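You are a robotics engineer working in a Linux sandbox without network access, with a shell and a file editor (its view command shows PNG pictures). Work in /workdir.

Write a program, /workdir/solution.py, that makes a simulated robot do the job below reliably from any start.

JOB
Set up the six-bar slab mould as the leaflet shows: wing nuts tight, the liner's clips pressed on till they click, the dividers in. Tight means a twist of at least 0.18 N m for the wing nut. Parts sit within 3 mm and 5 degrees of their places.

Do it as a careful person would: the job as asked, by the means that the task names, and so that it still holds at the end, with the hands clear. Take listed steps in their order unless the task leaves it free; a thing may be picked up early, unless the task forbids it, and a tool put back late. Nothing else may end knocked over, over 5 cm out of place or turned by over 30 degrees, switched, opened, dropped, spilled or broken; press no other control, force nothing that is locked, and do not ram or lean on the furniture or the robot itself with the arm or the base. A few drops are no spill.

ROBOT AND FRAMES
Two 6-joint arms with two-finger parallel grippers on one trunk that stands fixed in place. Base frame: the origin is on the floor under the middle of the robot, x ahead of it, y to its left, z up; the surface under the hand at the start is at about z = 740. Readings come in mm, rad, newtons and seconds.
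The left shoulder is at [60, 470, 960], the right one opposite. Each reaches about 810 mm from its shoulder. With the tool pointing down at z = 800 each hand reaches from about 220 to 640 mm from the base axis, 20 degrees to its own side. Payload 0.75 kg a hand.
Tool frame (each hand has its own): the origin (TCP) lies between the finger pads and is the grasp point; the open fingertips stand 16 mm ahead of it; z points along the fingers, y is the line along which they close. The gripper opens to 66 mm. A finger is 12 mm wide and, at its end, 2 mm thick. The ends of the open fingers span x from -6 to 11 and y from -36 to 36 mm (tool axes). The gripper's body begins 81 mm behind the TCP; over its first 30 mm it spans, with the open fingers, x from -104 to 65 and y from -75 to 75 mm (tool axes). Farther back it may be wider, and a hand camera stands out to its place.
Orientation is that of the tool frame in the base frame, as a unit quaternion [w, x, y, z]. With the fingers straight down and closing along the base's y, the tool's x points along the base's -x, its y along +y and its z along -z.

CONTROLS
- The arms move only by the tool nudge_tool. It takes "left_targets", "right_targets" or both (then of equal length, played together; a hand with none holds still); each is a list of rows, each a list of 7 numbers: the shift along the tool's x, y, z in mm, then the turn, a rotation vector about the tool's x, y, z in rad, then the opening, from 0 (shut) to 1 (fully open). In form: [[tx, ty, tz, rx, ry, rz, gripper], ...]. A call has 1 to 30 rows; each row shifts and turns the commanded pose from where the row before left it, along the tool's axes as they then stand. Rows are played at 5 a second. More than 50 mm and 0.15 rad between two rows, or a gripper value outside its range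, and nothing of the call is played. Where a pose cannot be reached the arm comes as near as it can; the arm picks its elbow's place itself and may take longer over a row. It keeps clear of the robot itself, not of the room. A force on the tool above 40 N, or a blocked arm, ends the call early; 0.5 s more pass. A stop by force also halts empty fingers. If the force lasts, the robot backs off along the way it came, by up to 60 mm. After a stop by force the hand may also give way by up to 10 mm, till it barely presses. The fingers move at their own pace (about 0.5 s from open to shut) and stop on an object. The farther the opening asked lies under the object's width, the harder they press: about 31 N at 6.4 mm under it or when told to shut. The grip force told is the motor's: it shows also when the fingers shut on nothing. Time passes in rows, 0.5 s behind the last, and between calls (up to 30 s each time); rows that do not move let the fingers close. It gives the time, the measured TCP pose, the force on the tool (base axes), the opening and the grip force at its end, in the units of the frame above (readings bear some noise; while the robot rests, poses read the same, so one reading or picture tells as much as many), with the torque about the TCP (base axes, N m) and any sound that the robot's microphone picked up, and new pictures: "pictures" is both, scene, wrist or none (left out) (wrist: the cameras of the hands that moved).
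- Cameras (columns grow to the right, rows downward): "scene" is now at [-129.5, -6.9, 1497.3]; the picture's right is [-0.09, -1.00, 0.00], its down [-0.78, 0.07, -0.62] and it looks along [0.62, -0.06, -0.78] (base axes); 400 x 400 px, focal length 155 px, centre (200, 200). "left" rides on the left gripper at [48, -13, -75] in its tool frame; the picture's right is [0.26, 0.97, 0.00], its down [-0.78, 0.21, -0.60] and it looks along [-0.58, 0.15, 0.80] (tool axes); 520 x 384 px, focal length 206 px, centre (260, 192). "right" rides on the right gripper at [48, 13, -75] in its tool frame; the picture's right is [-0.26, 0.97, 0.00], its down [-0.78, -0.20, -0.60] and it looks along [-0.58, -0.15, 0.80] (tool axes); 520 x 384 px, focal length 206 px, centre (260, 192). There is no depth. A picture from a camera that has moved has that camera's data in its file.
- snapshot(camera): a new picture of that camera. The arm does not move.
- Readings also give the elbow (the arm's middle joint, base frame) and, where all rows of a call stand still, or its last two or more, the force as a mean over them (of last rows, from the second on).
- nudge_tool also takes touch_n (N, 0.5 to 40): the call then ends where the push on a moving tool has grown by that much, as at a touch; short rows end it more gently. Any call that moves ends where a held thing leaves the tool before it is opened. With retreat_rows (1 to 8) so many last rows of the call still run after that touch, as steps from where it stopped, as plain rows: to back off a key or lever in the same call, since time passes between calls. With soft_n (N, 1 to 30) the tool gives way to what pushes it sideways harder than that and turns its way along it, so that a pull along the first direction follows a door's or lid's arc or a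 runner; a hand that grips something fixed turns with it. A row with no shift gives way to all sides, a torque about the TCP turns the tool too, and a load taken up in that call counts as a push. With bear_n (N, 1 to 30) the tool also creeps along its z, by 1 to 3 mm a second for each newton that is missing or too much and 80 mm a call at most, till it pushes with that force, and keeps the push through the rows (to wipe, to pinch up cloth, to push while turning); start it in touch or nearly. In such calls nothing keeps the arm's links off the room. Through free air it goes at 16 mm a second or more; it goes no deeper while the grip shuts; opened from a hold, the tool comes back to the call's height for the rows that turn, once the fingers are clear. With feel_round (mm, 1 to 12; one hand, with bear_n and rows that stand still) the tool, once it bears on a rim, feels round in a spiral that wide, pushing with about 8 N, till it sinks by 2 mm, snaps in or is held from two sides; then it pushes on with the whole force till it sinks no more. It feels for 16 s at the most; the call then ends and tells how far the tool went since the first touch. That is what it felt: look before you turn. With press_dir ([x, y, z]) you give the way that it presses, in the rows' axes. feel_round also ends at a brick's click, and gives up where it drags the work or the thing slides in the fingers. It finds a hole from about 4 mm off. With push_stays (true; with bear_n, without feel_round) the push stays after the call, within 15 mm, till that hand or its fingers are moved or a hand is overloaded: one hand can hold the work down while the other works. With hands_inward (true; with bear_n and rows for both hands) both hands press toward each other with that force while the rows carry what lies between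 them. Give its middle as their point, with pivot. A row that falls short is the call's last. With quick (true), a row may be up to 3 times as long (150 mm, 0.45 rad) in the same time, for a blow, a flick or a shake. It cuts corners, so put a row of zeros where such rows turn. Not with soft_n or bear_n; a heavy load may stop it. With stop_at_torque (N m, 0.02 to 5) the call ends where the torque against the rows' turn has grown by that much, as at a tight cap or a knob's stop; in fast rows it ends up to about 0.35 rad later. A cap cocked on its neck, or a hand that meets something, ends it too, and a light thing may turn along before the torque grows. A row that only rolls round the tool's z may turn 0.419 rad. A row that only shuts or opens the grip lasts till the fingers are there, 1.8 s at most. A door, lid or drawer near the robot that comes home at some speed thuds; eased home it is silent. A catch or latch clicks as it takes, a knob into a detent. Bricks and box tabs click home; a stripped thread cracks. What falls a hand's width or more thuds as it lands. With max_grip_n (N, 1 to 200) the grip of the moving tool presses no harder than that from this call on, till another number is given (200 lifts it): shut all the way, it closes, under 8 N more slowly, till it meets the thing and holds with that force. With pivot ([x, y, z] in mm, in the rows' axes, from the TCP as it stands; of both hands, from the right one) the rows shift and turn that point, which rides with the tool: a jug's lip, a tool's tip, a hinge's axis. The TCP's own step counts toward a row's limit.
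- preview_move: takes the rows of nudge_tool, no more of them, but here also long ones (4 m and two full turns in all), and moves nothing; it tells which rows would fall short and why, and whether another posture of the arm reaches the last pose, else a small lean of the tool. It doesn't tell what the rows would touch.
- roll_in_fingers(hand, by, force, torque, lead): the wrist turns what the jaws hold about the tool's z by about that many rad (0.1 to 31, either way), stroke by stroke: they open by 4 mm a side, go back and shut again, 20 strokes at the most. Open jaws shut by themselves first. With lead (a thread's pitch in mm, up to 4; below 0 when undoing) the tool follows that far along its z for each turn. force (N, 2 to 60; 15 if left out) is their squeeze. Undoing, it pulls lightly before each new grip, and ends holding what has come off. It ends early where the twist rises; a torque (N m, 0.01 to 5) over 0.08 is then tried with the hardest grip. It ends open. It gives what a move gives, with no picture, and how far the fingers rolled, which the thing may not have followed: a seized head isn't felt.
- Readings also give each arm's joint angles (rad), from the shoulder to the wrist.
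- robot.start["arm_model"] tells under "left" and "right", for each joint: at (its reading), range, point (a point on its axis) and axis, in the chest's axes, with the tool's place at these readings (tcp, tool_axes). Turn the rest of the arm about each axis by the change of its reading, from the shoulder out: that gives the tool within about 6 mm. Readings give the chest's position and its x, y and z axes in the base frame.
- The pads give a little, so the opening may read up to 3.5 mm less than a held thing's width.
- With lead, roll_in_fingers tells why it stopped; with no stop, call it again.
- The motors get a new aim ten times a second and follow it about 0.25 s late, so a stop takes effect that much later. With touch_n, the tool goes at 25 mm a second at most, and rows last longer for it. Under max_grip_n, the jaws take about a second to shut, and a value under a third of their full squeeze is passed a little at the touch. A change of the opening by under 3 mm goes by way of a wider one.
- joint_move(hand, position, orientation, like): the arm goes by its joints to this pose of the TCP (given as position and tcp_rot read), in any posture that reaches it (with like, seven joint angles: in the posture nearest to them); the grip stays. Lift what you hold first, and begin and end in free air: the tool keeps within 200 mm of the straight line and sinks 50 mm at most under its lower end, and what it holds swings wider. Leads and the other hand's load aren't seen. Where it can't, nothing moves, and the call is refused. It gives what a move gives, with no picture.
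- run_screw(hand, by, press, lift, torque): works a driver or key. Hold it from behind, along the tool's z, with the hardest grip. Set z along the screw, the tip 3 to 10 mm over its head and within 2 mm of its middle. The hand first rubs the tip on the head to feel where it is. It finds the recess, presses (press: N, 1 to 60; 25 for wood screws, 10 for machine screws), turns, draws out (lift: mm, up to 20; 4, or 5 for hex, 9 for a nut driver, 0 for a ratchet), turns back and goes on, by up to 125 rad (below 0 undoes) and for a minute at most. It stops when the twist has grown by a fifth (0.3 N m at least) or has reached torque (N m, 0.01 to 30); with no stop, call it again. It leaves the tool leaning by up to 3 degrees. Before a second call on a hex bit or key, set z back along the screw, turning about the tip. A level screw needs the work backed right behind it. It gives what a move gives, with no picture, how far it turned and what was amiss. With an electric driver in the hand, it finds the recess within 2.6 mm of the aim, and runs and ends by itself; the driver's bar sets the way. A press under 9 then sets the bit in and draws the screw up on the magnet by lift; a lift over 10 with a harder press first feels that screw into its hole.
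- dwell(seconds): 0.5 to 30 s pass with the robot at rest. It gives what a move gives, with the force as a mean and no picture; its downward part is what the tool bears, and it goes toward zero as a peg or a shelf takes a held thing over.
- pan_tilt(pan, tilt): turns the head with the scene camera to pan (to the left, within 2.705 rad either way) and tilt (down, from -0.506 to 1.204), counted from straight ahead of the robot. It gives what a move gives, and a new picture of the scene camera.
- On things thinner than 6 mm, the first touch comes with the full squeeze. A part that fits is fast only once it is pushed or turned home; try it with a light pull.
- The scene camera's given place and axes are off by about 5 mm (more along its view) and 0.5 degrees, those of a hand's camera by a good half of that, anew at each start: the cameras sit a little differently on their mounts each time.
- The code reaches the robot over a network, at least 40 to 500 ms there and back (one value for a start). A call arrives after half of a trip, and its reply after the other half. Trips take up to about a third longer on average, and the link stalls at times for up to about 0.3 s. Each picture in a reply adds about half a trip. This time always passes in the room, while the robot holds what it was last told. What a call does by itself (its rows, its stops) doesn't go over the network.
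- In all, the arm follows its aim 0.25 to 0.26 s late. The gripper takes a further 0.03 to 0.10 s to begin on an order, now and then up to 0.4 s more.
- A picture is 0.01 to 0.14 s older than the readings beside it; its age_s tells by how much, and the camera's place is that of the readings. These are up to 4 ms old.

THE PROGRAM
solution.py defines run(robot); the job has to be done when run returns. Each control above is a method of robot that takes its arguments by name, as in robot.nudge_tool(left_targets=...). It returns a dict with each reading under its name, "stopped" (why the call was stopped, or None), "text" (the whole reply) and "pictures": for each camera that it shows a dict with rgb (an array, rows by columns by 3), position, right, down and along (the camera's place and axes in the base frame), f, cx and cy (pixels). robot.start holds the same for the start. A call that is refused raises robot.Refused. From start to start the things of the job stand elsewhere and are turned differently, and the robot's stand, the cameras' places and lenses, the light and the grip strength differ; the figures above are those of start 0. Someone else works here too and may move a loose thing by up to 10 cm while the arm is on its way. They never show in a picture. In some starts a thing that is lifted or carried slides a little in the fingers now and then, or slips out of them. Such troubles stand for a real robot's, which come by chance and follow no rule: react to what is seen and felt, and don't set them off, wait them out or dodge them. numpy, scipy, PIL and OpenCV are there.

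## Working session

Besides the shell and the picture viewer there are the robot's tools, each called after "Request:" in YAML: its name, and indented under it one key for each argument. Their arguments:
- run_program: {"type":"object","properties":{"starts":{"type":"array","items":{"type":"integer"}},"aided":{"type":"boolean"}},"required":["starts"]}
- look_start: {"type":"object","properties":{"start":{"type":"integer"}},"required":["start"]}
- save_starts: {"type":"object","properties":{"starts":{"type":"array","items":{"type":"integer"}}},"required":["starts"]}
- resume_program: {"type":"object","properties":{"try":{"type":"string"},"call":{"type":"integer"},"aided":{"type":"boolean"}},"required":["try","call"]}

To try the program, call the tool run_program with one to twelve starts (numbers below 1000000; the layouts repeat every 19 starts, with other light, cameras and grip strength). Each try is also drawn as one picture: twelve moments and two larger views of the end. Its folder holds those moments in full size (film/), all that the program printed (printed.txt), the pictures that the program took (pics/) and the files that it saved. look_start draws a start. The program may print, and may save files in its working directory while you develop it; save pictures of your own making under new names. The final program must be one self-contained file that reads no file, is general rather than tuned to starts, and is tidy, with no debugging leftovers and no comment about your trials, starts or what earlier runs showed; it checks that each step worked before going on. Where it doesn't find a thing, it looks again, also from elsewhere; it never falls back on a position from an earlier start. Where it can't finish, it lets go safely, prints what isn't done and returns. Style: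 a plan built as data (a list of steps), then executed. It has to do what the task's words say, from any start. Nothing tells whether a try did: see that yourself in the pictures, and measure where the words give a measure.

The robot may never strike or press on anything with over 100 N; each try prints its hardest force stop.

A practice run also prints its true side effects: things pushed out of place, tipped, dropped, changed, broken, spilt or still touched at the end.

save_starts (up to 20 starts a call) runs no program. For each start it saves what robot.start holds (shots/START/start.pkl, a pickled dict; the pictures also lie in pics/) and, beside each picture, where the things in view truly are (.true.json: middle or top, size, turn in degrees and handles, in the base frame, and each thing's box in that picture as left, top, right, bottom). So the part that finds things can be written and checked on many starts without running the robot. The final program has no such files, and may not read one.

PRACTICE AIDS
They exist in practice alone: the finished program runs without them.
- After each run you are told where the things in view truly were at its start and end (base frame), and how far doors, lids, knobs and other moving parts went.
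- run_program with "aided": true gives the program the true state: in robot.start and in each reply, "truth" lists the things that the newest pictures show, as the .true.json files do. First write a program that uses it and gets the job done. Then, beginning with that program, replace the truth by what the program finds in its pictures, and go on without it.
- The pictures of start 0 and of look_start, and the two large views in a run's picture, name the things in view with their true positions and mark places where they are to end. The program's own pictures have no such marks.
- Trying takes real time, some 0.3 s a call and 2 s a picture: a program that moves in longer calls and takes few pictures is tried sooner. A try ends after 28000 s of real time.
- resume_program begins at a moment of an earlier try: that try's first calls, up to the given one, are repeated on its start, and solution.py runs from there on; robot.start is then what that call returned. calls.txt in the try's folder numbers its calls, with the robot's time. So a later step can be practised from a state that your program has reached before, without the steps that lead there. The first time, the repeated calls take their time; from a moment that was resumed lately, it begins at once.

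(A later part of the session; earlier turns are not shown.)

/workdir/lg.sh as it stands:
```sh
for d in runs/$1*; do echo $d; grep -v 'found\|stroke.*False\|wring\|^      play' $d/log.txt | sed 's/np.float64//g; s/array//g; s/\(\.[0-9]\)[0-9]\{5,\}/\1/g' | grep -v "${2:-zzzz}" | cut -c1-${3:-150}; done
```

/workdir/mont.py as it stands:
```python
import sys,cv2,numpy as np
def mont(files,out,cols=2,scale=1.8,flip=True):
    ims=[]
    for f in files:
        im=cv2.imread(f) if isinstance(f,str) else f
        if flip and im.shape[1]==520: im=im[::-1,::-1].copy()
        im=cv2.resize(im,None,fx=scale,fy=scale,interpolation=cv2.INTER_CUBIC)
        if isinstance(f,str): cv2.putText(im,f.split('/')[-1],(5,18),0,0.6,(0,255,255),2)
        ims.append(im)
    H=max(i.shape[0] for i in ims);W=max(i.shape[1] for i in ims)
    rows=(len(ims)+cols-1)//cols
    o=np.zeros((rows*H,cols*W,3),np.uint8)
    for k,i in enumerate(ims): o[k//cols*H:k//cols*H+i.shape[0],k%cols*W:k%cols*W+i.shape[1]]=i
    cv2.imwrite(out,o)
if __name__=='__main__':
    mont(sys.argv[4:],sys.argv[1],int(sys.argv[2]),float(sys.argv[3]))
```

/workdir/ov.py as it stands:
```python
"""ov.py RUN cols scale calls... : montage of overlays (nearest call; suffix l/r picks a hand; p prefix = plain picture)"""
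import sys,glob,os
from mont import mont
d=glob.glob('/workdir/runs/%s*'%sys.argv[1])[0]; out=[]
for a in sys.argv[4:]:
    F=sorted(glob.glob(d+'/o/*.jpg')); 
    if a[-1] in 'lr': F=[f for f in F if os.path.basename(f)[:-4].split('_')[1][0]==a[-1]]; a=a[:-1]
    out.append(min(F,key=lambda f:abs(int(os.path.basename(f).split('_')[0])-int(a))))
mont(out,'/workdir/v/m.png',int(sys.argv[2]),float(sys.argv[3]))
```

```bash
cd /workdir; sh lg.sh 042_start22 'stroke\| roll \|align\|  nut \|review\|inspect' 150 | awk '/STEP put in the liner/{exit} 1' | head -190
```

```text
runs/042_start22
STEP find the parts [0 0s cpu 1]
STEP put on the far long wall [24 71s cpu 25]
  [28 103s] took long wall [0. 0.] left w 18 17.6 True lean 0.3 [0.6 0.9 0.5]
  [30 108s] jump left long wall 67.0 126 81.1 129 [ 2.27 0.22 -1.03 0. -0. 0.01]
  [34 116s] took long wall [30. -0.] right w 62 61.7 True lean 61.6 [ 0.5 -0.6 -1.4]
  [37 119s] approach right early 55.0 lean 89.5 cost 4.4
  [40 134s] watcher True
  [45 138s] depth [[ 0.2 -0.2 63.8] [ 0.5 -0.2 61.9]] 0
  [46 140s] down [[-0.4 -0.8 53.5] [ 0.3 -0.8 51.2]]
  [50 144s] left at [[0.7 0. 0.2] [0.5 0. 0.5]] 0 (([114.,   0.,  45.]), -90.0, 180)
STEP put on the near long wall [50 144s cpu 34]
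  [55 155s] took long wall [95. 1.] left w 62 61.7 True lean 15.4 [ 0.6 -0.7 0.1]
  [63 197s] not seen long wall 0
TROUBLE put on the near long wall: the fingers do not get round the long wall
STEP put on the near long wall [66 212s cpu 39]
  [67 218s] jump left long wall 61.0 135 98.0 163 [-3.6 -4.67 0.11 0. -0. -0.02]
  [71 229s] took long wall [30. -0.] right w 18 17.6 True lean 32.8 [ 1.9 1.3 -1.1]
  [74 232s] approach right early 0.0 lean 15.0 cost 0.3
  [77 244s] watcher True
  [84 252s] depth [[-0.3 0.8 66.3] [-0.1 0.8 66.7]] 0
  [85 256s] down [[-0.3 0.9 0.2] [ 0.1 0.9 0.2]]
  [89 260s] jump right long wall 50.5 174 78.3 175 [-0.37 -0.07 -1.48 0.03 0.01 0. ]
  [89 260s] left at [[-0.7 0.3 0.4] [ 0.6 0.4 -3.9]] 0 (([-35.,   1.,  45.]), -90.0, 0)
  [96 274s] left at [[-0.9 0.7 -0.4] [ 0.4 0.7 -1.1]] 0 (([-35.,   1.,  45.]), -90.0, 0)
STEP put in the right end wall [96 274s cpu 50]
  [100 286s] took end wall [ 1. -0.] left w 12 11.8 True lean 0.7 [ 0. 1. -0.2]
  [109 309s] not seen end wall 1
TROUBLE put in the right end wall: the end wall is not where it was
STEP put in the right end wall [112 319s cpu 60]
  [114 326s] not seen end wall 1
TROUBLE put in the right end wall: the end wall is not where it was
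STEP put in the right end wall [117 336s cpu 65]
  [119 343s] not seen end wall 1
TROUBLE put in the right end wall: the end wall is not where it was
STEP put in the right end wall [122 353s cpu 69]
  [124 360s] not seen end wall 1
TROUBLE put in the right end wall: the end wall is not where it was
STEP put in the right end wall [127 368s cpu 73]
  [129 375s] not seen end wall 1
TROUBLE put in the right end wall: the end wall is not where it was
STEP put in the right end wall [132 385s cpu 77]
GIVEN UP put in the right end wall
STEP put in the left end wall [134 390s cpu 77]
  [138 399s] took end wall [ 1. -1.] left w 12 11.8 True lean 29.7 [ 0. -0.3 -1.3]
  [139 401s] approach left early 0.0 lean 29.4 cost 0.2
  [143 411s] depth [[ 3.3 -1.2 62.7] [ 3.3 -1.5 64.5]] 0
  [145 418s] depth [[ 7.1 -0.5 53. ] [ 6.6 -0.3 64.8]] 0
  [146 422s] watcher True
  [155 430s] depth [[ 0.5 0.9 52.1] [ 0.5 0.6 52.5]] 0
  [156 434s] down [[ 0.7 0.2 -0.4] [ 0.7 -0.2 -0.1]]
  [160 438s] left at [[-0.1 -0.7 0.8] [-0.1 -0.6 1.1]] 0 (([ 41., 100.,  45.]), 180.0, 0)
STEP start the near left wing nut [160 438s cpu 84]
  [166 456s] took wing nut [1. 1.] left w 12.6 12.2 True lean 9.4 [ 0.2 -0.8 -1.8]
  [167 457s] approach left early 0.0 lean 10.2 cost 0.0
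  [172 468s] pull 0.4 92.0
STEP tighten the near left wing nut [176 473s cpu 90]
  [176 473s] fork left 4.0
  [177 475s] nut 93.3 128 [-0.4 -0. 6.6] 133.9 (([-35., 128.,  92.]), -46.0, 0)
   !! 204 nudge_tool stopped in row 16 (left hand): the held thing left the tool; the commanded pose is now the measured one
   !! 206 nudge_tool stopped in row 4 (left hand): the torque grew by the amount asked; the commanded pose is now the measured one
  [212 586s] nut 81.6 135 [0.2 0.4 0.5] 100.1 (([-33., 129.,  86.]), -80.0, 0)
STEP start the near right wing nut [212 586s cpu 91]
  [219 608s] took wing nut [1. 1.] right w 12.6 11.8 True lean 31.4 [-0. -1.3 0.3]
   !! 220 nudge_tool stopped in row 4 (right hand): the held thing left the tool; the commanded pose is now the measured one
TROUBLE start the near right wing nut: the wing nut slipped out of the fingers
STEP start the near right wing nut [227 631s cpu 102]
  [233 652s] took wing nut [1. 1.] left w 12.6 12.0 True lean 11.3 [ 0.5 1.3 -0.9]
  [247 690s] took wing nut [ 0. -0.] right w 12.6 12.0 True lean 9.5 [-0.9 -1.8 -0.8]
  [248 692s] approach right early 0.0 lean 9.9 cost 0.0
  [254 705s] pull 0.1 92.8
STEP tighten the near right wing nut [258 710s cpu 114]
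  [258 710s] fork right 0.0
  [259 712s] nut 92.5 126 [-0.7 -0.2 7.2] -169.8 (([ -35., -127.,   91.]), 11.0, 0)
   !! 286 nudge_tool stopped in row 17 (right hand): the torque grew by the amount asked; the commanded pose is now the measured one
  [292 818s] nut 90.9 145 [-0.6 1.1 1.1] 2.9 (([ -35., -127.,   86.]), 2.0, 0)
STEP start the far left wing nut [292 818s cpu 115]
  [298 834s] took wing nut [2. 1.] left w 35 33.6 False lean 18.5 [-2.9 0.9 -1.1]
  [310 861s] took wing nut [1. 1.] left w 12.6 12.0 True lean 41.6 [ 0.6 -2.7 0.7]
  [311 863s] approach left early 0.0 lean 39.7 cost 0.2
  [318 878s] pull 2.7 93.0
STEP tighten the far left wing nut [322 883s cpu 120]
  [322 883s] fork left 32.0
  [323 885s] nut 56.2 134 [-0.2 -0.7 0.1] 9.8 (([104., 110.,  82.]), -22.0, 127)
  [326 895s] nut 54.2 249 [-1.6 -1.1 2.9] 82.4 (([104., 110.,  82.]), -22.0, 127)
TROUBLE tighten the far left wing nut: the wing nut does not show on its stud
STEP start the far left wing nut [331 909s cpu 129]
  [335 928s] not seen wing nut 1
TROUBLE start the far left wing nut: the wing nut is not where it was
STEP start the far left wing nut [340 939s cpu 134]
  [342 947s] shove wing nut [104.2 109.8 81.7] [-26. -15. 0.]
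TROUBLE start the far left wing nut: the left arm finds no free way
STEP start the far left wing nut [348 968s cpu 139]
  [352 976s] took wing nut [90. 13.] left w 34 11.3 False lean 21.9 [ 0.6 -3.3 -3.1]
  [353 977s] held not seen wing nut
  [364 1003s] took wing nut [ 1. -0.] left w 12.6 2.1 True lean 40.1 [-3.9 1.3 4.3]
TROUBLE start the far left wing nut: the fingers missed the wing nut
STEP start the far left wing nut [366 1006s cpu 141]
  [367 1008s] jump left wing nut 70.8 124 90.4 123 [-2.19 -0.6 0.42 -0.01 -0.01 -0.02]
  [372 1021s] took wing nut [1. 1.] left w 12.6 12.0 True lean 41.6 [ 2.2 -1.1 -0.4]
  [373 1022s] approach left early 0.0 lean 40.0 cost 0.2
  [380 1038s] pull 0.3 92.8
STEP tighten the far left wing nut [384 1043s cpu 144]
  [384 1043s] fork left 32.0
  [385 1045s] nut 54.6 139 [0.3 0.4 0.7] 17.3 (([108., 107.,  82.]), -10.0, 118)
  [387 1051s] nut 54.1 264 [-0.2 -0.8 5. ] -63.2 (([108., 107.,  82.]), -10.0, 118)
TROUBLE tighten the far left wing nut: the wing nut does not show on its stud
STEP start the far left wing nut [392 1065s cpu 150]
GIVEN UP start the far left wing nut
STEP tighten the far left wing nut [394 1073s cpu 150]
  [394 1073s] fork left 32.0
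  [395 1076s] nut None None None None (([ 89., 130.,  21.]), 137.0, 90)
  [397 1082s] nut 87.6 302 [0.1 0.2 0.5] 100.3 (([-33., 129.,  86.]), -80.0, 0)
   !! 400 nudge_tool stopped in row 6 (left hand): the torque grew by the amount asked; the commanded pose is now the measured one
TROUBLE tighten the far left wing nut: the fingers have strayed from the wing nut
STEP tighten the far left wing nut [411 1115s cpu 151]
  [411 1115s] fork left 32.0
  [412 1118s] nut None None None None (([ 98., 122.,  21.]), 137.0, 90)
  [414 1124s] nut 47.2 269 [ 2.6 -0. 6.7] -116.1 (([-24., 121.,  86.]), -80.0, 0)
TROUBLE tighten the far left wing nut: the wing nut does not show on its stud
STEP start the near left wing nut [419 1140s cpu 154]
  [425 1156s] took wing nut [1. 1.] left w 12.6 12.2 True lean 9.2 [-0.2 0.9 -0.8]
TROUBLE start the near left wing nut: the wing nut turned in the fingers
   !! 427 nudge_tool stopped in row 1 (left hand): the held thing left the tool; the commanded pose is now the measured one
STEP start the near left wing nut [431 1170s cpu 164]
TROUBLE start the near left wing nut: the wing nut is not where it was
STEP start the near left wing nut [439 1216s cpu 200]
TROUBLE start the near left wing nut: no wing nut can be brought to its place
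STEP start the near left wing nut [465 1320s cpu 230]
TROUBLE start the near left wing nut: no wing nut can be brought to its place
STEP start the near left wing nut [487 1412s cpu 253]
GIVEN UP start the near left wing nut
STEP tighten the near left wing nut [489 1434s cpu 253]
  [489 1434s] fork left 6.0
  [490 1437s] nut 84.6 21 [0.5 0.1 0.6] 9.5 (([ -28., -134.,   86.]), 3.0, 0)
TROUBLE tighten the near left wing nut: the fingers do not get round the wing nut
STEP tighten the near left wing nut [494 1450s cpu 254]
  [494 1450s] fork left 6.0
  [495 1453s] nut 84.3 19 [0.3 0.1 0.4] 2.2 (([ -28., -134.,   86.]), 3.0, 0)
TROUBLE tighten the near left wing nut: the left arm did not get where it was sent
STEP tighten the near left wing nut [496 1456s cpu 254]
  [496 1456s] fork left 6.0
  [498 1460s] nut 82.3 19 [0.2 0.1 0.5] 5.0 (([ -28., -134.,   86.]), 3.0, 0)
TROUBLE tighten the near left wing nut: the wing nut does not come down
STEP tighten the near left wing nut [513 1522s cpu 255]
  [513 1522s] fork left 6.0
  [514 1525s] nut 85.2 20 [0.5 0.2 0.4] 1.8 (([ -28., -134.,   86.]), 3.0, 0)
TROUBLE tighten the near left wing nut: the wing nut does not come down
STEP tighten the near left wing nut [529 1588s cpu 256]
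GIVEN UP tighten the near left wing nut
STEP tighten the far left wing nut [531 1594s cpu 256]
  [531 1594s] fork left 34.0
  [532 1597s] nut None None None None (([114.,  96.,  83.]), -9.0, 90)
  [534 1603s] nut 92.6 247 [ 0.3 -0.4 0.4] 3.0 (([ -28., -134.,   86.]), 3.0, 0)
TROUBLE tighten the far left wing nut: the left arm did not get where it was sent
STEP tighten the far left wing nut [535 1607s cpu 257]
GIVEN UP tighten the far left wing nut
STEP start the far right wing nut [538 1615s cpu 257]
TROUBLE start the far right wing nut: no wing nut can be brought to its place
STEP start the far right wing nut [560 1684s cpu 282]
TROUBLE start the far right wing nut: no wing nut can be brought to its place
STEP start the far right wing nut [582 1775s cpu 302]
  [586 1797s] not seen wing nut 0
TROUBLE start the far right wing nut: the wing nut is not where it was
STEP start the far right wing nut [592 1809s cpu 310]
TROUBLE start the far right wing nut: no wing nut can be brought to its place
STEP start the far right wing nut [618 1901s cpu 320]
TROUBLE start the far right wing nut: no wing nut can be brought to its place
STEP start the far right wing nut [640 1974s cpu 325]
GIVEN UP start the far right wing nut
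STEP tighten the far right wing nut [642 1978s cpu 325]
  [642 1978s] fork right 26.0
  [643 1982s] nut None None None None (([-25., 122.,  86.]), -81.0, 0)
  [645 1988s] nut 90.6 298 [-0.1 -0.1 0.2] 3.6 (([ -28., -134.,   86.]), 3.0, 0)
   !! 648 nudge_tool stopped in row 8 (right hand): the torque grew by the amount asked; the commanded pose is now the measured one
   !! 654 nudge_tool stopped in row 5 (right hand): the torque grew by the amount asked; the commanded pose is now the measured one
  [659 2014s] nut 94.0 145 [-0.5 -1.1 1. ] -5.2 (([ -26., -135.,   86.]), -5.0, 0)
```

View /workdir/runs/042_start22/film.png

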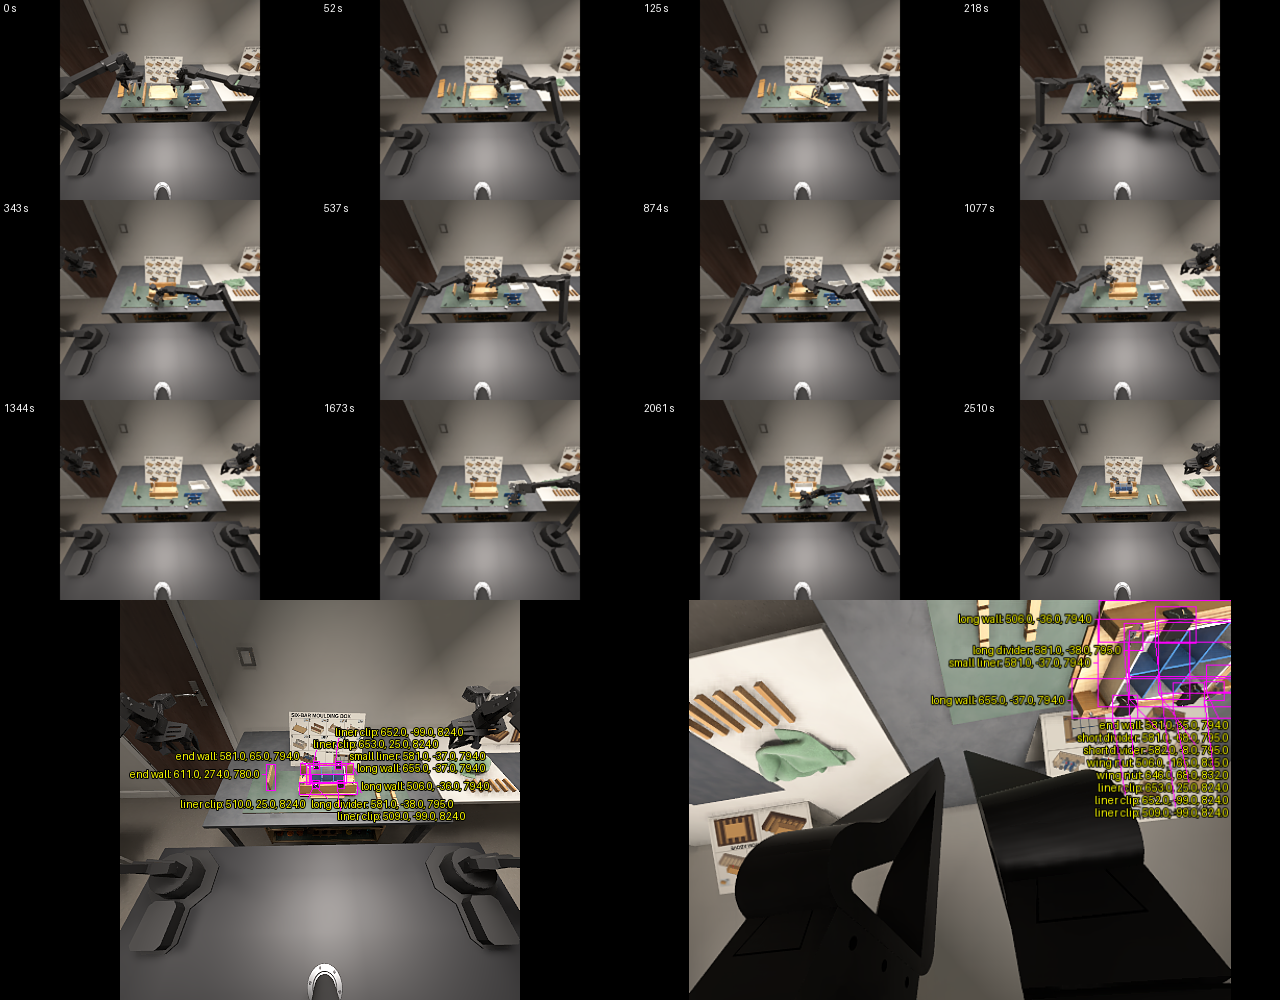

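```bash
cd /workdir; sh lg.sh 042_start22 'stroke\| roll \|align\|  nut \|review\|inspect' 150 | awk '/STEP put in the liner/{f=1} f' | head -60; sh lg.sh 042_start37 'stroke\| roll \|align\|  nut \|review\|inspect\|approach\|fork\|down \[' 150 | head -190
```

```text
STEP put in the liner [659 2014s cpu 327]
  [663 2024s] took liner [0. 0.] right w 4 3.8 True lean 30.2 [-0.7 -0.1 0.1]
  [664 2025s] approach right early 20.0 lean 30.7 cost 1.0
  [669 2035s] depth [[ 0.1 -1.3 52.7] [-0.1 -1.3 52.4]] 0
  [670 2037s] down [[-0.2 -2.7 15.6] [ 0.4 -2.7 14.7]]
  [674 2042s] left at [[-0.7 -1.6 0.2] [-0.5 -1.6 -0.4]] 0 (([48., -9., 45.]), 90.0, 0)
STEP press on the far right clip [674 2042s cpu 331]
  [680 2066s] took clip [ 1. -0.] right w 31.5 31.1 True lean 46.8 [ 0.4 -0.8 -0.4]
  [681 2067s] approach right early 0.0 lean 45.4 cost 0.7
  [687 2080s] depth [[ 5. 1.2 16.1] [ 4.9 1.2 16.1]] 0
  [689 2087s] depth [[ 1.4 -2.9 9.3] [ 1.6 -2.9 9.2]] 0
   !! 690 nudge_tool heard: snap
  [690 2089s] press 9 -3.0 [[ 1. -3.1 -0.1] [ 1.3 -3.1 -0.2]] True (([121., -72.,  75.]), 88.0, 0)
  [694 2094s] left at [[-0.6 -2.3 0.6] [-0.5 -2.3 0.5]] 0 (([121., -72.,  75.]), 88.0, 0)
STEP press on the far left clip [694 2094s cpu 343]
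  [702 2116s] took clip [2. 1.] left w 31.5 31.1 True lean 57.2 [-1.7 1.5 -0.1]
  [703 2118s] approach left early 0.0 lean 55.3 cost 6.5
  [709 2131s] jump left clip 69.4 101 88.9 101 [-0.24 2.81 0.25 0.06 0. -0. ]
  [710 2133s] jump left clip 57.3 80 84.1 104 [-0.09 -1.15 -0.68 -0.07 -0. -0.01]
  [713 2137s] depth [[ 1.1 0. 9.7] [ 1.1 -0. 9.3]] 0
  [714 2139s] press 9 2.0 [[0.9 1.8 2.5] [1.2 1.8 2.5]] False (([122.,  54.,  77.]), -94.0, 7)
  [715 2140s] press 16 1.1 [[0.9 0.9 1.7] [1.1 0.9 2. ]] False (([122.,  54.,  77.]), -94.0, 7)
  [717 2143s] slide -3.0 2.5 -1.3 False (([122.,  51.,  77.]), -95.0, 6)
  [719 2145s] slide -3.0 4.5 -2.3 False (([122.,  50.,  77.]), -94.0, 6)
  [721 2148s] slide -3.0 4.5 -4.4 False (([122.,  48.,  77.]), -94.0, 6)
  [723 2150s] slide 3.0 2.5 -2.8 False (([121.,  49.,  77.]), -94.0, 7)
  [725 2153s] slide 3.0 4.5 -2.7 False (([121.,  50.,  77.]), -95.0, 6)
  [727 2155s] slide 3.0 6.5 -2.1 False (([121.,  50.,  77.]), -94.0, 7)
  [729 2158s] slide 3.0 8.5 -1.8 False (([121.,  51.,  77.]), -95.0, 7)
  [731 2160s] slide 3.0 8.5 -0.7 False (([120.,  52.,  77.]), -95.0, 7)
  [733 2163s] slide 3.0 8.5 2.7 False (([120.,  55.,  77.]), -95.0, 7)
  [735 2165s] slide -5.5 2.5 0.7 False (([122.,  53.,  77.]), -94.0, 6)
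  [737 2168s] slide -5.5 2.5 -0.4 False (([122.,  52.,  77.]), -94.0, 6)
  [739 2170s] slide -5.5 2.5 -2.0 False (([122.,  50.,  77.]), -94.0, 6)
  [741 2173s] slide -5.5 4.5 -2.0 False (([122.,  50.,  77.]), -94.0, 6)
  [743 2175s] slide -5.5 4.5 -5.5 False (([122.,  46.,  77.]), -94.0, 6)
  [745 2178s] slide 5.5 4.5 -5.3 False (([121.,  47.,  77.]), -94.0, 6)
  [747 2180s] slide 5.5 4.5 -3.2 False (([120.,  49.,  77.]), -94.0, 6)
  [749 2183s] slide 5.5 6.5 -2.5 False (([120.,  50.,  77.]), -95.0, 6)
  [751 2186s] slide 5.5 6.5 -1.1 False (([120.,  51.,  77.]), -94.0, 7)
  [753 2188s] slide 5.5 6.5 0.5 False (([120.,  53.,  77.]), -95.0, 7)
  [755 2191s] slide 5.5 6.5 3.1 False (([120.,  55.,  77.]), -95.0, 6)
  [757 2193s] slide 5.5 6.5 4.3 False (([120.,  57.,  77.]), -95.0, 7)
  [759 2196s] slide 5.5 6.5 5.6 False (([120.,  58.,  77.]), -95.0, 7)
  [761 2198s] slide -0.0 2.5 3.1 False (([122.,  55.,  77.]), -94.0, 6)
  [763 2201s] slide -0.0 2.5 1.8 False (([122.,  54.,  77.]), -94.0, 6)
  [765 2204s] slide -0.0 4.5 1.5 False (([122.,  54.,  77.]), -94.0, 6)
  [767 2206s] slide -0.0 4.5 -1.7 False (([122.,  51.,  77.]), -94.0, 6)
  [771 2210s] left at [[ 1.4 -1.3 1.1] [ 1.1 -1.3 0.9]] 0 (([122.,  52.,  76.]), -88.0, 0)
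   !! 773 nudge_tool heard: snap
  [777 2220s] left at [[-0.5 -0.4 0.4] [-0.7 -0.4 0.1]] 0 (([122.,  52.,  75.]), -89.0, 0)
STEP press on the near right clip [777 2220s cpu 352]
  [783 2241s] took clip [14. -1.] right w 31.5 31.1 True lean 1.9 [-0.3 0.5 -0.4]
  [784 2242s] approach right early 0.0 lean 16.5 cost 0.0
  [788 2252s] depth [[-0.9 0.4 8. ] [-0.9 0.4 7.9]] 0
  [789 2255s] press 9 -1.0 [[-1.7 -1.1 -3. ] [-1.6 -1.1 -2.8]] False (([-23., -65.,  76.]), -90.0, 2)
  [790 2256s] press 16 -0.7 [[-1.5 -0.8 -3. ] [-1.5 -0.8 -2.9]] False (([-23., -65.,  76.]), -90.0, 2)
  [792 2259s] slide 3.0 2.5 2.3 False (([-24., -62.,  76.]), -90.0, 2)
  [794 2261s] slide 3.0 2.5 5.7 False (([-24., -58.,  75.]), -90.0, 2)
  [796 2264s] slide -3.0 2.5 2.1 False (([-23., -62.,  75.]), -90.0, 2)
runs/042_start37
STEP find the parts [0 0s cpu 1]
STEP put on the far long wall [24 75s cpu 34]
  [28 113s] took long wall [0. 0.] left w 18 17.5 True lean 0.4 [-0.1 -0.1 0.8]
  [35 132s] took long wall [30. -1.] right w 62 61.5 True lean 61.6 [ 0.4 -1.3 -1.1]
  [41 150s] watcher True
  [50 158s] depth [[ 0.6 0.3 64.1] [ 0.7 0.3 60.9]] 0
  [55 164s] left at [[-0.4 -0.4 -0.3] [ 0.2 -0.4 -0.1]] 0 (([113.,  -1.,  45.]), -90.0, 180)
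STEP put on the near long wall [55 164s cpu 47]
  [59 176s] took long wall [0. 0.] left w 18 17.5 True lean 14.9 [ 0.8 -0.2 0.7]
  [63 196s] watcher True
  [72 204s] depth [[-1. -0.4 70.1] [-0.6 -0.2 60.3]] 0
  [75 211s] depth [[-2.2 0.8 72.5] [-0.7 1.3 55.9]] 0
  [84 221s] depth [[ 0.3 -0.7 69.2] [-1.3 -0.7 70.4]] 0
  [87 228s] depth [[ 0.1 1.1 63.7] [-0.3 1.1 60. ]] 0
  [92 235s] left at [[-0.5 -0.6 0.6] [-0.8 -0.6 -0.5]] 0 (([-35.,  -1.,  45.]), -90.0, 0)
STEP put in the right end wall [92 235s cpu 62]
  [96 248s] took end wall [ 1. -0.] left w 12 11.6 True lean 15.4 [-0.8 0.7 0.7]
  [108 280s] took end wall [0. 0.] right w 12 11.6 True lean 15.3 [ 0.4 0.1 -0.4]
  [113 293s] depth [[-1. -0.8 58.2] [-1. 0.3 59. ]] 1
  [115 300s] depth [[ 1.4 -0.1 50.1] [ 1.2 -0.3 57. ]] 0
  [120 307s] left at [[ 0. -0.2 1.3] [ 0. -1.2 1.5]] 0 (([  40., -102.,   45.]), 180.0, 0)
STEP put in the left end wall [120 307s cpu 78]
  [124 317s] took end wall [0. 0.] left w 12 11.6 True lean 14.9 [-1.8 -0.1 0.5]
  [131 330s] depth [[-0.3 0.7 54.4] [-0.3 -0.2 54.5]] 0
  [136 337s] left at [[-0.1 0.8 -1.9] [-0.1 0.3 0.1]] 0 (([ 39., 102.,  45.]), 0.0, 0)
STEP start the near left wing nut [136 337s cpu 83]
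  [142 358s] took wing nut [2. 2.] left w 12.6 11.9 True lean 2.1 [ 0.3 1.6 -0.4]
  [150 376s] pull 0.8 92.6
STEP tighten the near left wing nut [154 380s cpu 93]
  [155 382s] nut 79.2 153 [ 0.1 -0.3 5.4] -116.7 (([-35., 128.,  91.]), 64.0, 0)
  [184 476s] nut 81.8 115 [0.5 0.3 0.6] -117.8 (([-34., 129.,  86.]), 63.0, 0)
STEP start the near right wing nut [184 476s cpu 94]
   !! 190 nudge_tool stops so far: 1, the hardest at 40 N | stopped in row 1 (left hand): the force on the tool passed its limit at 40 N (the readings
TROUBLE start the near right wing nut: the left arm was stopped: stopped in row 1 (left hand): the force on the tool passed its limit at 40 N (the rea
   !! 191 joint_move stops so far: 1, the hardest at 40 N
   !! 192 nudge_tool stops so far: 1, the hardest at 40 N
   !! 193 nudge_tool stops so far: 1, the hardest at 40 N
STEP start the near right wing nut [193 496s cpu 100]
   !! 194 nudge_tool stops so far: 1, the hardest at 40 N
  [194 500s] jump left wing nut 35.9 101 82.2 95 [-7.49 0.88 0.18 0.01 -0.01 0.04]
   !! 195 nudge_tool stops so far: 1, the hardest at 40 N
   !! 196 nudge_tool stops so far: 1, the hardest at 40 N
   !! 197 nudge_tool stops so far: 1, the hardest at 40 N
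   !! 198 nudge_tool stops so far: 1, the hardest at 40 N
   !! 199 nudge_tool stops so far: 1, the hardest at 40 N
  [199 515s] took wing nut [0. 0.] left w 12.6 11.6 True lean 29.9 [-1. 1.5 0.1]
   !! 200 nudge_tool stops so far: 1, the hardest at 40 N
   !! 201 nudge_tool stops so far: 1, the hardest at 40 N
   !! 202 nudge_tool stops so far: 1, the hardest at 40 N
   !! 203 nudge_tool stops so far: 1, the hardest at 40 N
   !! 204 nudge_tool stops so far: 1, the hardest at 40 N
   !! 205 nudge_tool stops so far: 1, the hardest at 40 N
   !! 206 nudge_tool stops so far: 1, the hardest at 40 N
   !! 207 nudge_tool stops so far: 1, the hardest at 40 N
   !! 208 nudge_tool stops so far: 1, the hardest at 40 N
   !! 209 nudge_tool stops so far: 1, the hardest at 40 N
   !! 210 nudge_tool stops so far: 1, the hardest at 40 N
   !! 211 nudge_tool stops so far: 1, the hardest at 40 N
   !! 212 nudge_tool stops so far: 1, the hardest at 40 N
   !! 213 nudge_tool stops so far: 1, the hardest at 40 N
  [213 554s] took wing nut [ 1. -0.] right w 12.6 11.9 True lean 1.5 [-0.6 -1.4 -1.1]
   !! 214 nudge_tool stops so far: 1, the hardest at 40 N
   !! 215 nudge_tool stops so far: 1, the hardest at 40 N
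   !! 216 nudge_tool stops so far: 1, the hardest at 40 N
   !! 217 nudge_tool stops so far: 1, the hardest at 40 N
   !! 218 nudge_tool stops so far: 1, the hardest at 40 N
   !! 219 nudge_tool stops so far: 1, the hardest at 40 N
   !! 220 nudge_tool stops so far: 1, the hardest at 40 N
   !! 221 nudge_tool stops so far: 1, the hardest at 40 N
  [221 570s] pull 0.5 91.3
   !! 222 nudge_tool stops so far: 1, the hardest at 40 N
   !! 223 nudge_tool stops so far: 1, the hardest at 40 N
   !! 224 nudge_tool stops so far: 1, the hardest at 40 N
   !! 225 nudge_tool stops so far: 1, the hardest at 40 N
STEP tighten the near right wing nut [225 574s cpu 114]
   !! 226 nudge_tool stops so far: 1, the hardest at 40 N
  [226 576s] nut 83.1 127 [ 0.2 -0.6 5.8] 10.3 (([ -35., -128.,   91.]), 10.0, 0)
   !! 227 nudge_tool stops so far: 1, the hardest at 40 N
   !! 228 nudge_tool stops so far: 1, the hardest at 40 N
   !! 229 nudge_tool stops so far: 1, the hardest at 40 N
   !! 230 nudge_tool stops so far: 1, the hardest at 40 N
   !! 231 nudge_tool stops so far: 1, the hardest at 40 N
   !! 232 nudge_tool stops so far: 1, the hardest at 40 N
   !! 233 nudge_tool stops so far: 1, the hardest at 40 N
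   !! 234 nudge_tool stops so far: 1, the hardest at 40 N
   !! 235 nudge_tool stops so far: 1, the hardest at 40 N
   !! 236 nudge_tool stops so far: 1, the hardest at 40 N
   !! 237 nudge_tool stops so far: 1, the hardest at 40 N
   !! 238 nudge_tool stops so far: 1, the hardest at 40 N
   !! 239 nudge_tool stops so far: 1, the hardest at 40 N
   !! 240 nudge_tool stops so far: 1, the hardest at 40 N
   !! 241 nudge_tool stops so far: 1, the hardest at 40 N
   !! 242 nudge_tool stops so far: 1, the hardest at 40 N
   !! 243 nudge_tool stops so far: 1, the hardest at 40 N
   !! 244 nudge_tool stops so far: 1, the hardest at 40 N
   !! 245 nudge_tool stops so far: 1, the hardest at 40 N
   !! 246 nudge_tool stops so far: 1, the hardest at 40 N
   !! 247 nudge_tool stops so far: 1, the hardest at 40 N
TROUBLE tighten the near right wing nut: the fingers have strayed from the wing nut
   !! 248 nudge_tool stops so far: 1, the hardest at 40 N
   !! 249 nudge_tool stops so far: 1, the hardest at 40 N
STEP tighten the near right wing nut [249 648s cpu 114]
   !! 250 nudge_tool stops so far: 1, the hardest at 40 N
  [250 651s] nut 79.2 141 [-1. -1.2 4.5] 85.6 (([ -35., -128.,   87.]), -95.0, 0)
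   !! 251 nudge_tool stops so far: 1, the hardest at 40 N
   !! 252 nudge_tool stops so far: 1, the hardest at 40 N
   !! 253 nudge_tool stops so far: 1, the hardest at 40 N
   !! 254 nudge_tool stops so far: 1, the hardest at 40 N
   !! 255 nudge_tool stops so far: 1, the hardest at 40 N
   !! 256 nudge_tool stops so far: 1, the hardest at 40 N
   !! 257 nudge_tool stops so far: 1, the hardest at 40 N
   !! 258 nudge_tool stops so far: 1, the hardest at 40 N
   !! 259 nudge_tool stops so far: 1, the hardest at 40 N | stopped in row 18 (right hand): the torque grew by the amount asked; the commanded pose is
   !! 260 joint_move stops so far: 1, the hardest at 40 N
   !! 261 nudge_tool stops so far: 1, the hardest at 40 N
   !! 262 nudge_tool stops so far: 1, the hardest at 40 N
   !! 263 nudge_tool stops so far: 1, the hardest at 40 N
   !! 264 nudge_tool stops so far: 1, the hardest at 40 N
  [264 690s] nut 77.2 140 [-1. 0.2 1.1] -1.1 (([ -35., -128.,   86.]), -2.0, 0)
STEP start the far left wing nut [264 690s cpu 115]
   !! 265 nudge_tool stops so far: 1, the hardest at 40 N
   !! 266 nudge_tool stops so far: 1, the hardest at 40 N
   !! 267 nudge_tool stops so far: 1, the hardest at 40 N
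   !! 268 nudge_tool stops so far: 1, the hardest at 40 N
   !! 269 nudge_tool stops so far: 1, the hardest at 40 N
   !! 270 nudge_tool stops so far: 1, the hardest at 40 N
  [270 708s] took wing nut [ 88. -14.] left w 34 33.3 False lean 18.6 [ 1.1 -0.4 0.5]
   !! 271 nudge_tool stops so far: 1, the hardest at 40 N
   !! 272 nudge_tool stops so far: 1, the hardest at 40 N
   !! 273 nudge_tool stops so far: 1, the hardest at 40 N
   !! 274 nudge_tool stops so far: 1, the hardest at 40 N
   !! 275 nudge_tool stops so far: 1, the hardest at 40 N
   !! 276 nudge_tool stops so far: 1, the hardest at 40 N
   !! 277 nudge_tool stops so far: 1, the hardest at 40 N
   !! 278 nudge_tool stops so far: 1, the hardest at 40 N
   !! 279 nudge_tool stops so far: 1, the hardest at 40 N
   !! 280 nudge_tool stops so far: 1, the hardest at 40 N
   !! 281 nudge_tool stops so far: 1, the hardest at 40 N
   !! 282 nudge_tool stops so far: 1, the hardest at 40 N
  [282 739s] took wing nut [0. 0.] left w 12.6 11.9 True lean 20.4 [-1.7 -1.9 0.7]
   !! 283 nudge_tool stops so far: 1, the hardest at 40 N
   !! 284 nudge_tool stops so far: 1, the hardest at 40 N
   !! 285 nudge_tool stops so far: 1, the hardest at 40 N
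   !! 286 nudge_tool stops so far: 1, the hardest at 40 N
   !! 287 nudge_tool stops so far: 1, the hardest at 40 N
   !! 288 nudge_tool stops so far: 1, the hardest at 40 N
   !! 289 nudge_tool stops so far: 1, the hardest at 40 N
   !! 290 nudge_tool stops so far: 1, the hardest at 40 N
  [290 756s] pull 1.4 91.1
   !! 291 nudge_tool stops so far: 1, the hardest at 40 N
   !! 292 nudge_tool stops so far: 1, the hardest at 40 N
   !! 293 nudge_tool stops so far: 1, the hardest at 40 N
   !! 294 nudge_tool stops so far: 1, the hardest at 40 N
STEP tighten the far left wing nut [294 760s cpu 124]
   !! 295 nudge_tool stops so far: 1, the hardest at 40 N
  [295 762s] nut 86.7 119 [-0.5 0.5 7. ] -30.7 (([113., 129.,  91.]), -30.0, 0)
   !! 296 nudge_tool stops so far: 1, the hardest at 40 N
   !! 297 nudge_tool stops so far: 1, the hardest at 40 N
   !! 298 nudge_tool stops so far: 1, the hardest at 40 N
   !! 299 nudge_tool stops so far: 1, the hardest at 40 N
   !! 300 nudge_tool stops so far: 1, the hardest at 40 N
   !! 301 nudge_tool stops so far: 1, the hardest at 40 N
   !! 302 nudge_tool stops so far: 1, the hardest at 40 N
   !! 303 nudge_tool stops so far: 1, the hardest at 40 N
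   !! 304 nudge_tool stops so far: 1, the hardest at 40 N
   !! 305 nudge_tool stops so far: 1, the hardest at 40 N
   !! 306 nudge_tool stops so far: 1, the hardest at 40 N
   !! 307 nudge_tool stops so far: 1, the hardest at 40 N
   !! 308 nudge_tool stops so far: 1, the hardest at 40 N
   !! 309 nudge_tool stops so far: 1, the hardest at 40 N
   !! 310 nudge_tool stops so far: 1, the hardest at 40 N
   !! 311 nudge_tool stops so far: 1, the hardest at 40 N
   !! 312 nudge_tool stops so far: 1, the hardest at 40 N
TROUBLE tighten the far left wing nut: the fingers have strayed from the wing nut
   !! 313 nudge_tool stops so far: 1, the hardest at 40 N
   !! 314 nudge_tool stops so far: 1, the hardest at 40 N
   !! 315 nudge_tool stops so far: 1, the hardest at 40 N
STEP tighten the far left wing nut [315 821s cpu 125]
   !! 316 nudge_tool stops so far: 1, the hardest at 40 N
  [316 824s] nut 70.9 161 [0.5 0.2 4.2] 55.3 (([115., 128.,  88.]), 56.0, 0)
   !! 317 nudge_tool stops so far: 1, the hardest at 40 N
   !! 318 nudge_tool stops so far: 1, the hardest at 40 N
   !! 319 nudge_tool stops so far: 1, the hardest at 40 N
   !! 320 nudge_tool stops so far: 1, the hardest at 40 N
   !! 321 nudge_tool stops so far: 1, the hardest at 40 N
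   !! 322 nudge_tool stops so far: 1, the hardest at 40 N
   !! 323 nudge_tool stops so far: 1, the hardest at 40 N
   !! 324 nudge_tool stops so far: 1, the hardest at 40 N
   !! 325 nudge_tool stops so far: 1, the hardest at 40 N
```

```bash
cd /workdir; ls runs/042_start22/o | awk -F_ '$1>=100 && $1<=120' | tr '\n' ' '; python3 ov.py 042_start22 2 0.6 109r 112r 114r 111r 2>&1 | tail -1; grep -n 'found end' runs/042_start22/log.txt | cut -c1-120
```

```text
101_left.jpg 102_left.jpg 108_right.jpg 109_right.jpg 110_right.jpg 111_right.jpg 112_right.jpg 113_right.jpg 114_right.jpg 115_right.jpg 116_right.jpg 117_right.jpg 118_right.jpg 119_right.jpg 120_right.jpg 4:  [24 71s] found end wall 83.4 [ 69.6 370.6 31.1] 0.1
5:  [24 71s] found end wall 76.8 [ 69.3 310.8 30.9] 0.6
51:  [112 319s] found end wall 91.1 [-99. 105.9 30.5] 0.1
55:  [117 336s] found end wall 91.5 [-99.1 105.9 30.6] 0.2
59:  [122 353s] found end wall 91.3 [-99.1 105.9 30.6] 0.1
63:  [127 368s] found end wall 93.9 [-98.9 106.1 30.5] 0.2
67:  [132 385s] found end wall 91.2 [-99. 106. 30.4] 0.1
```

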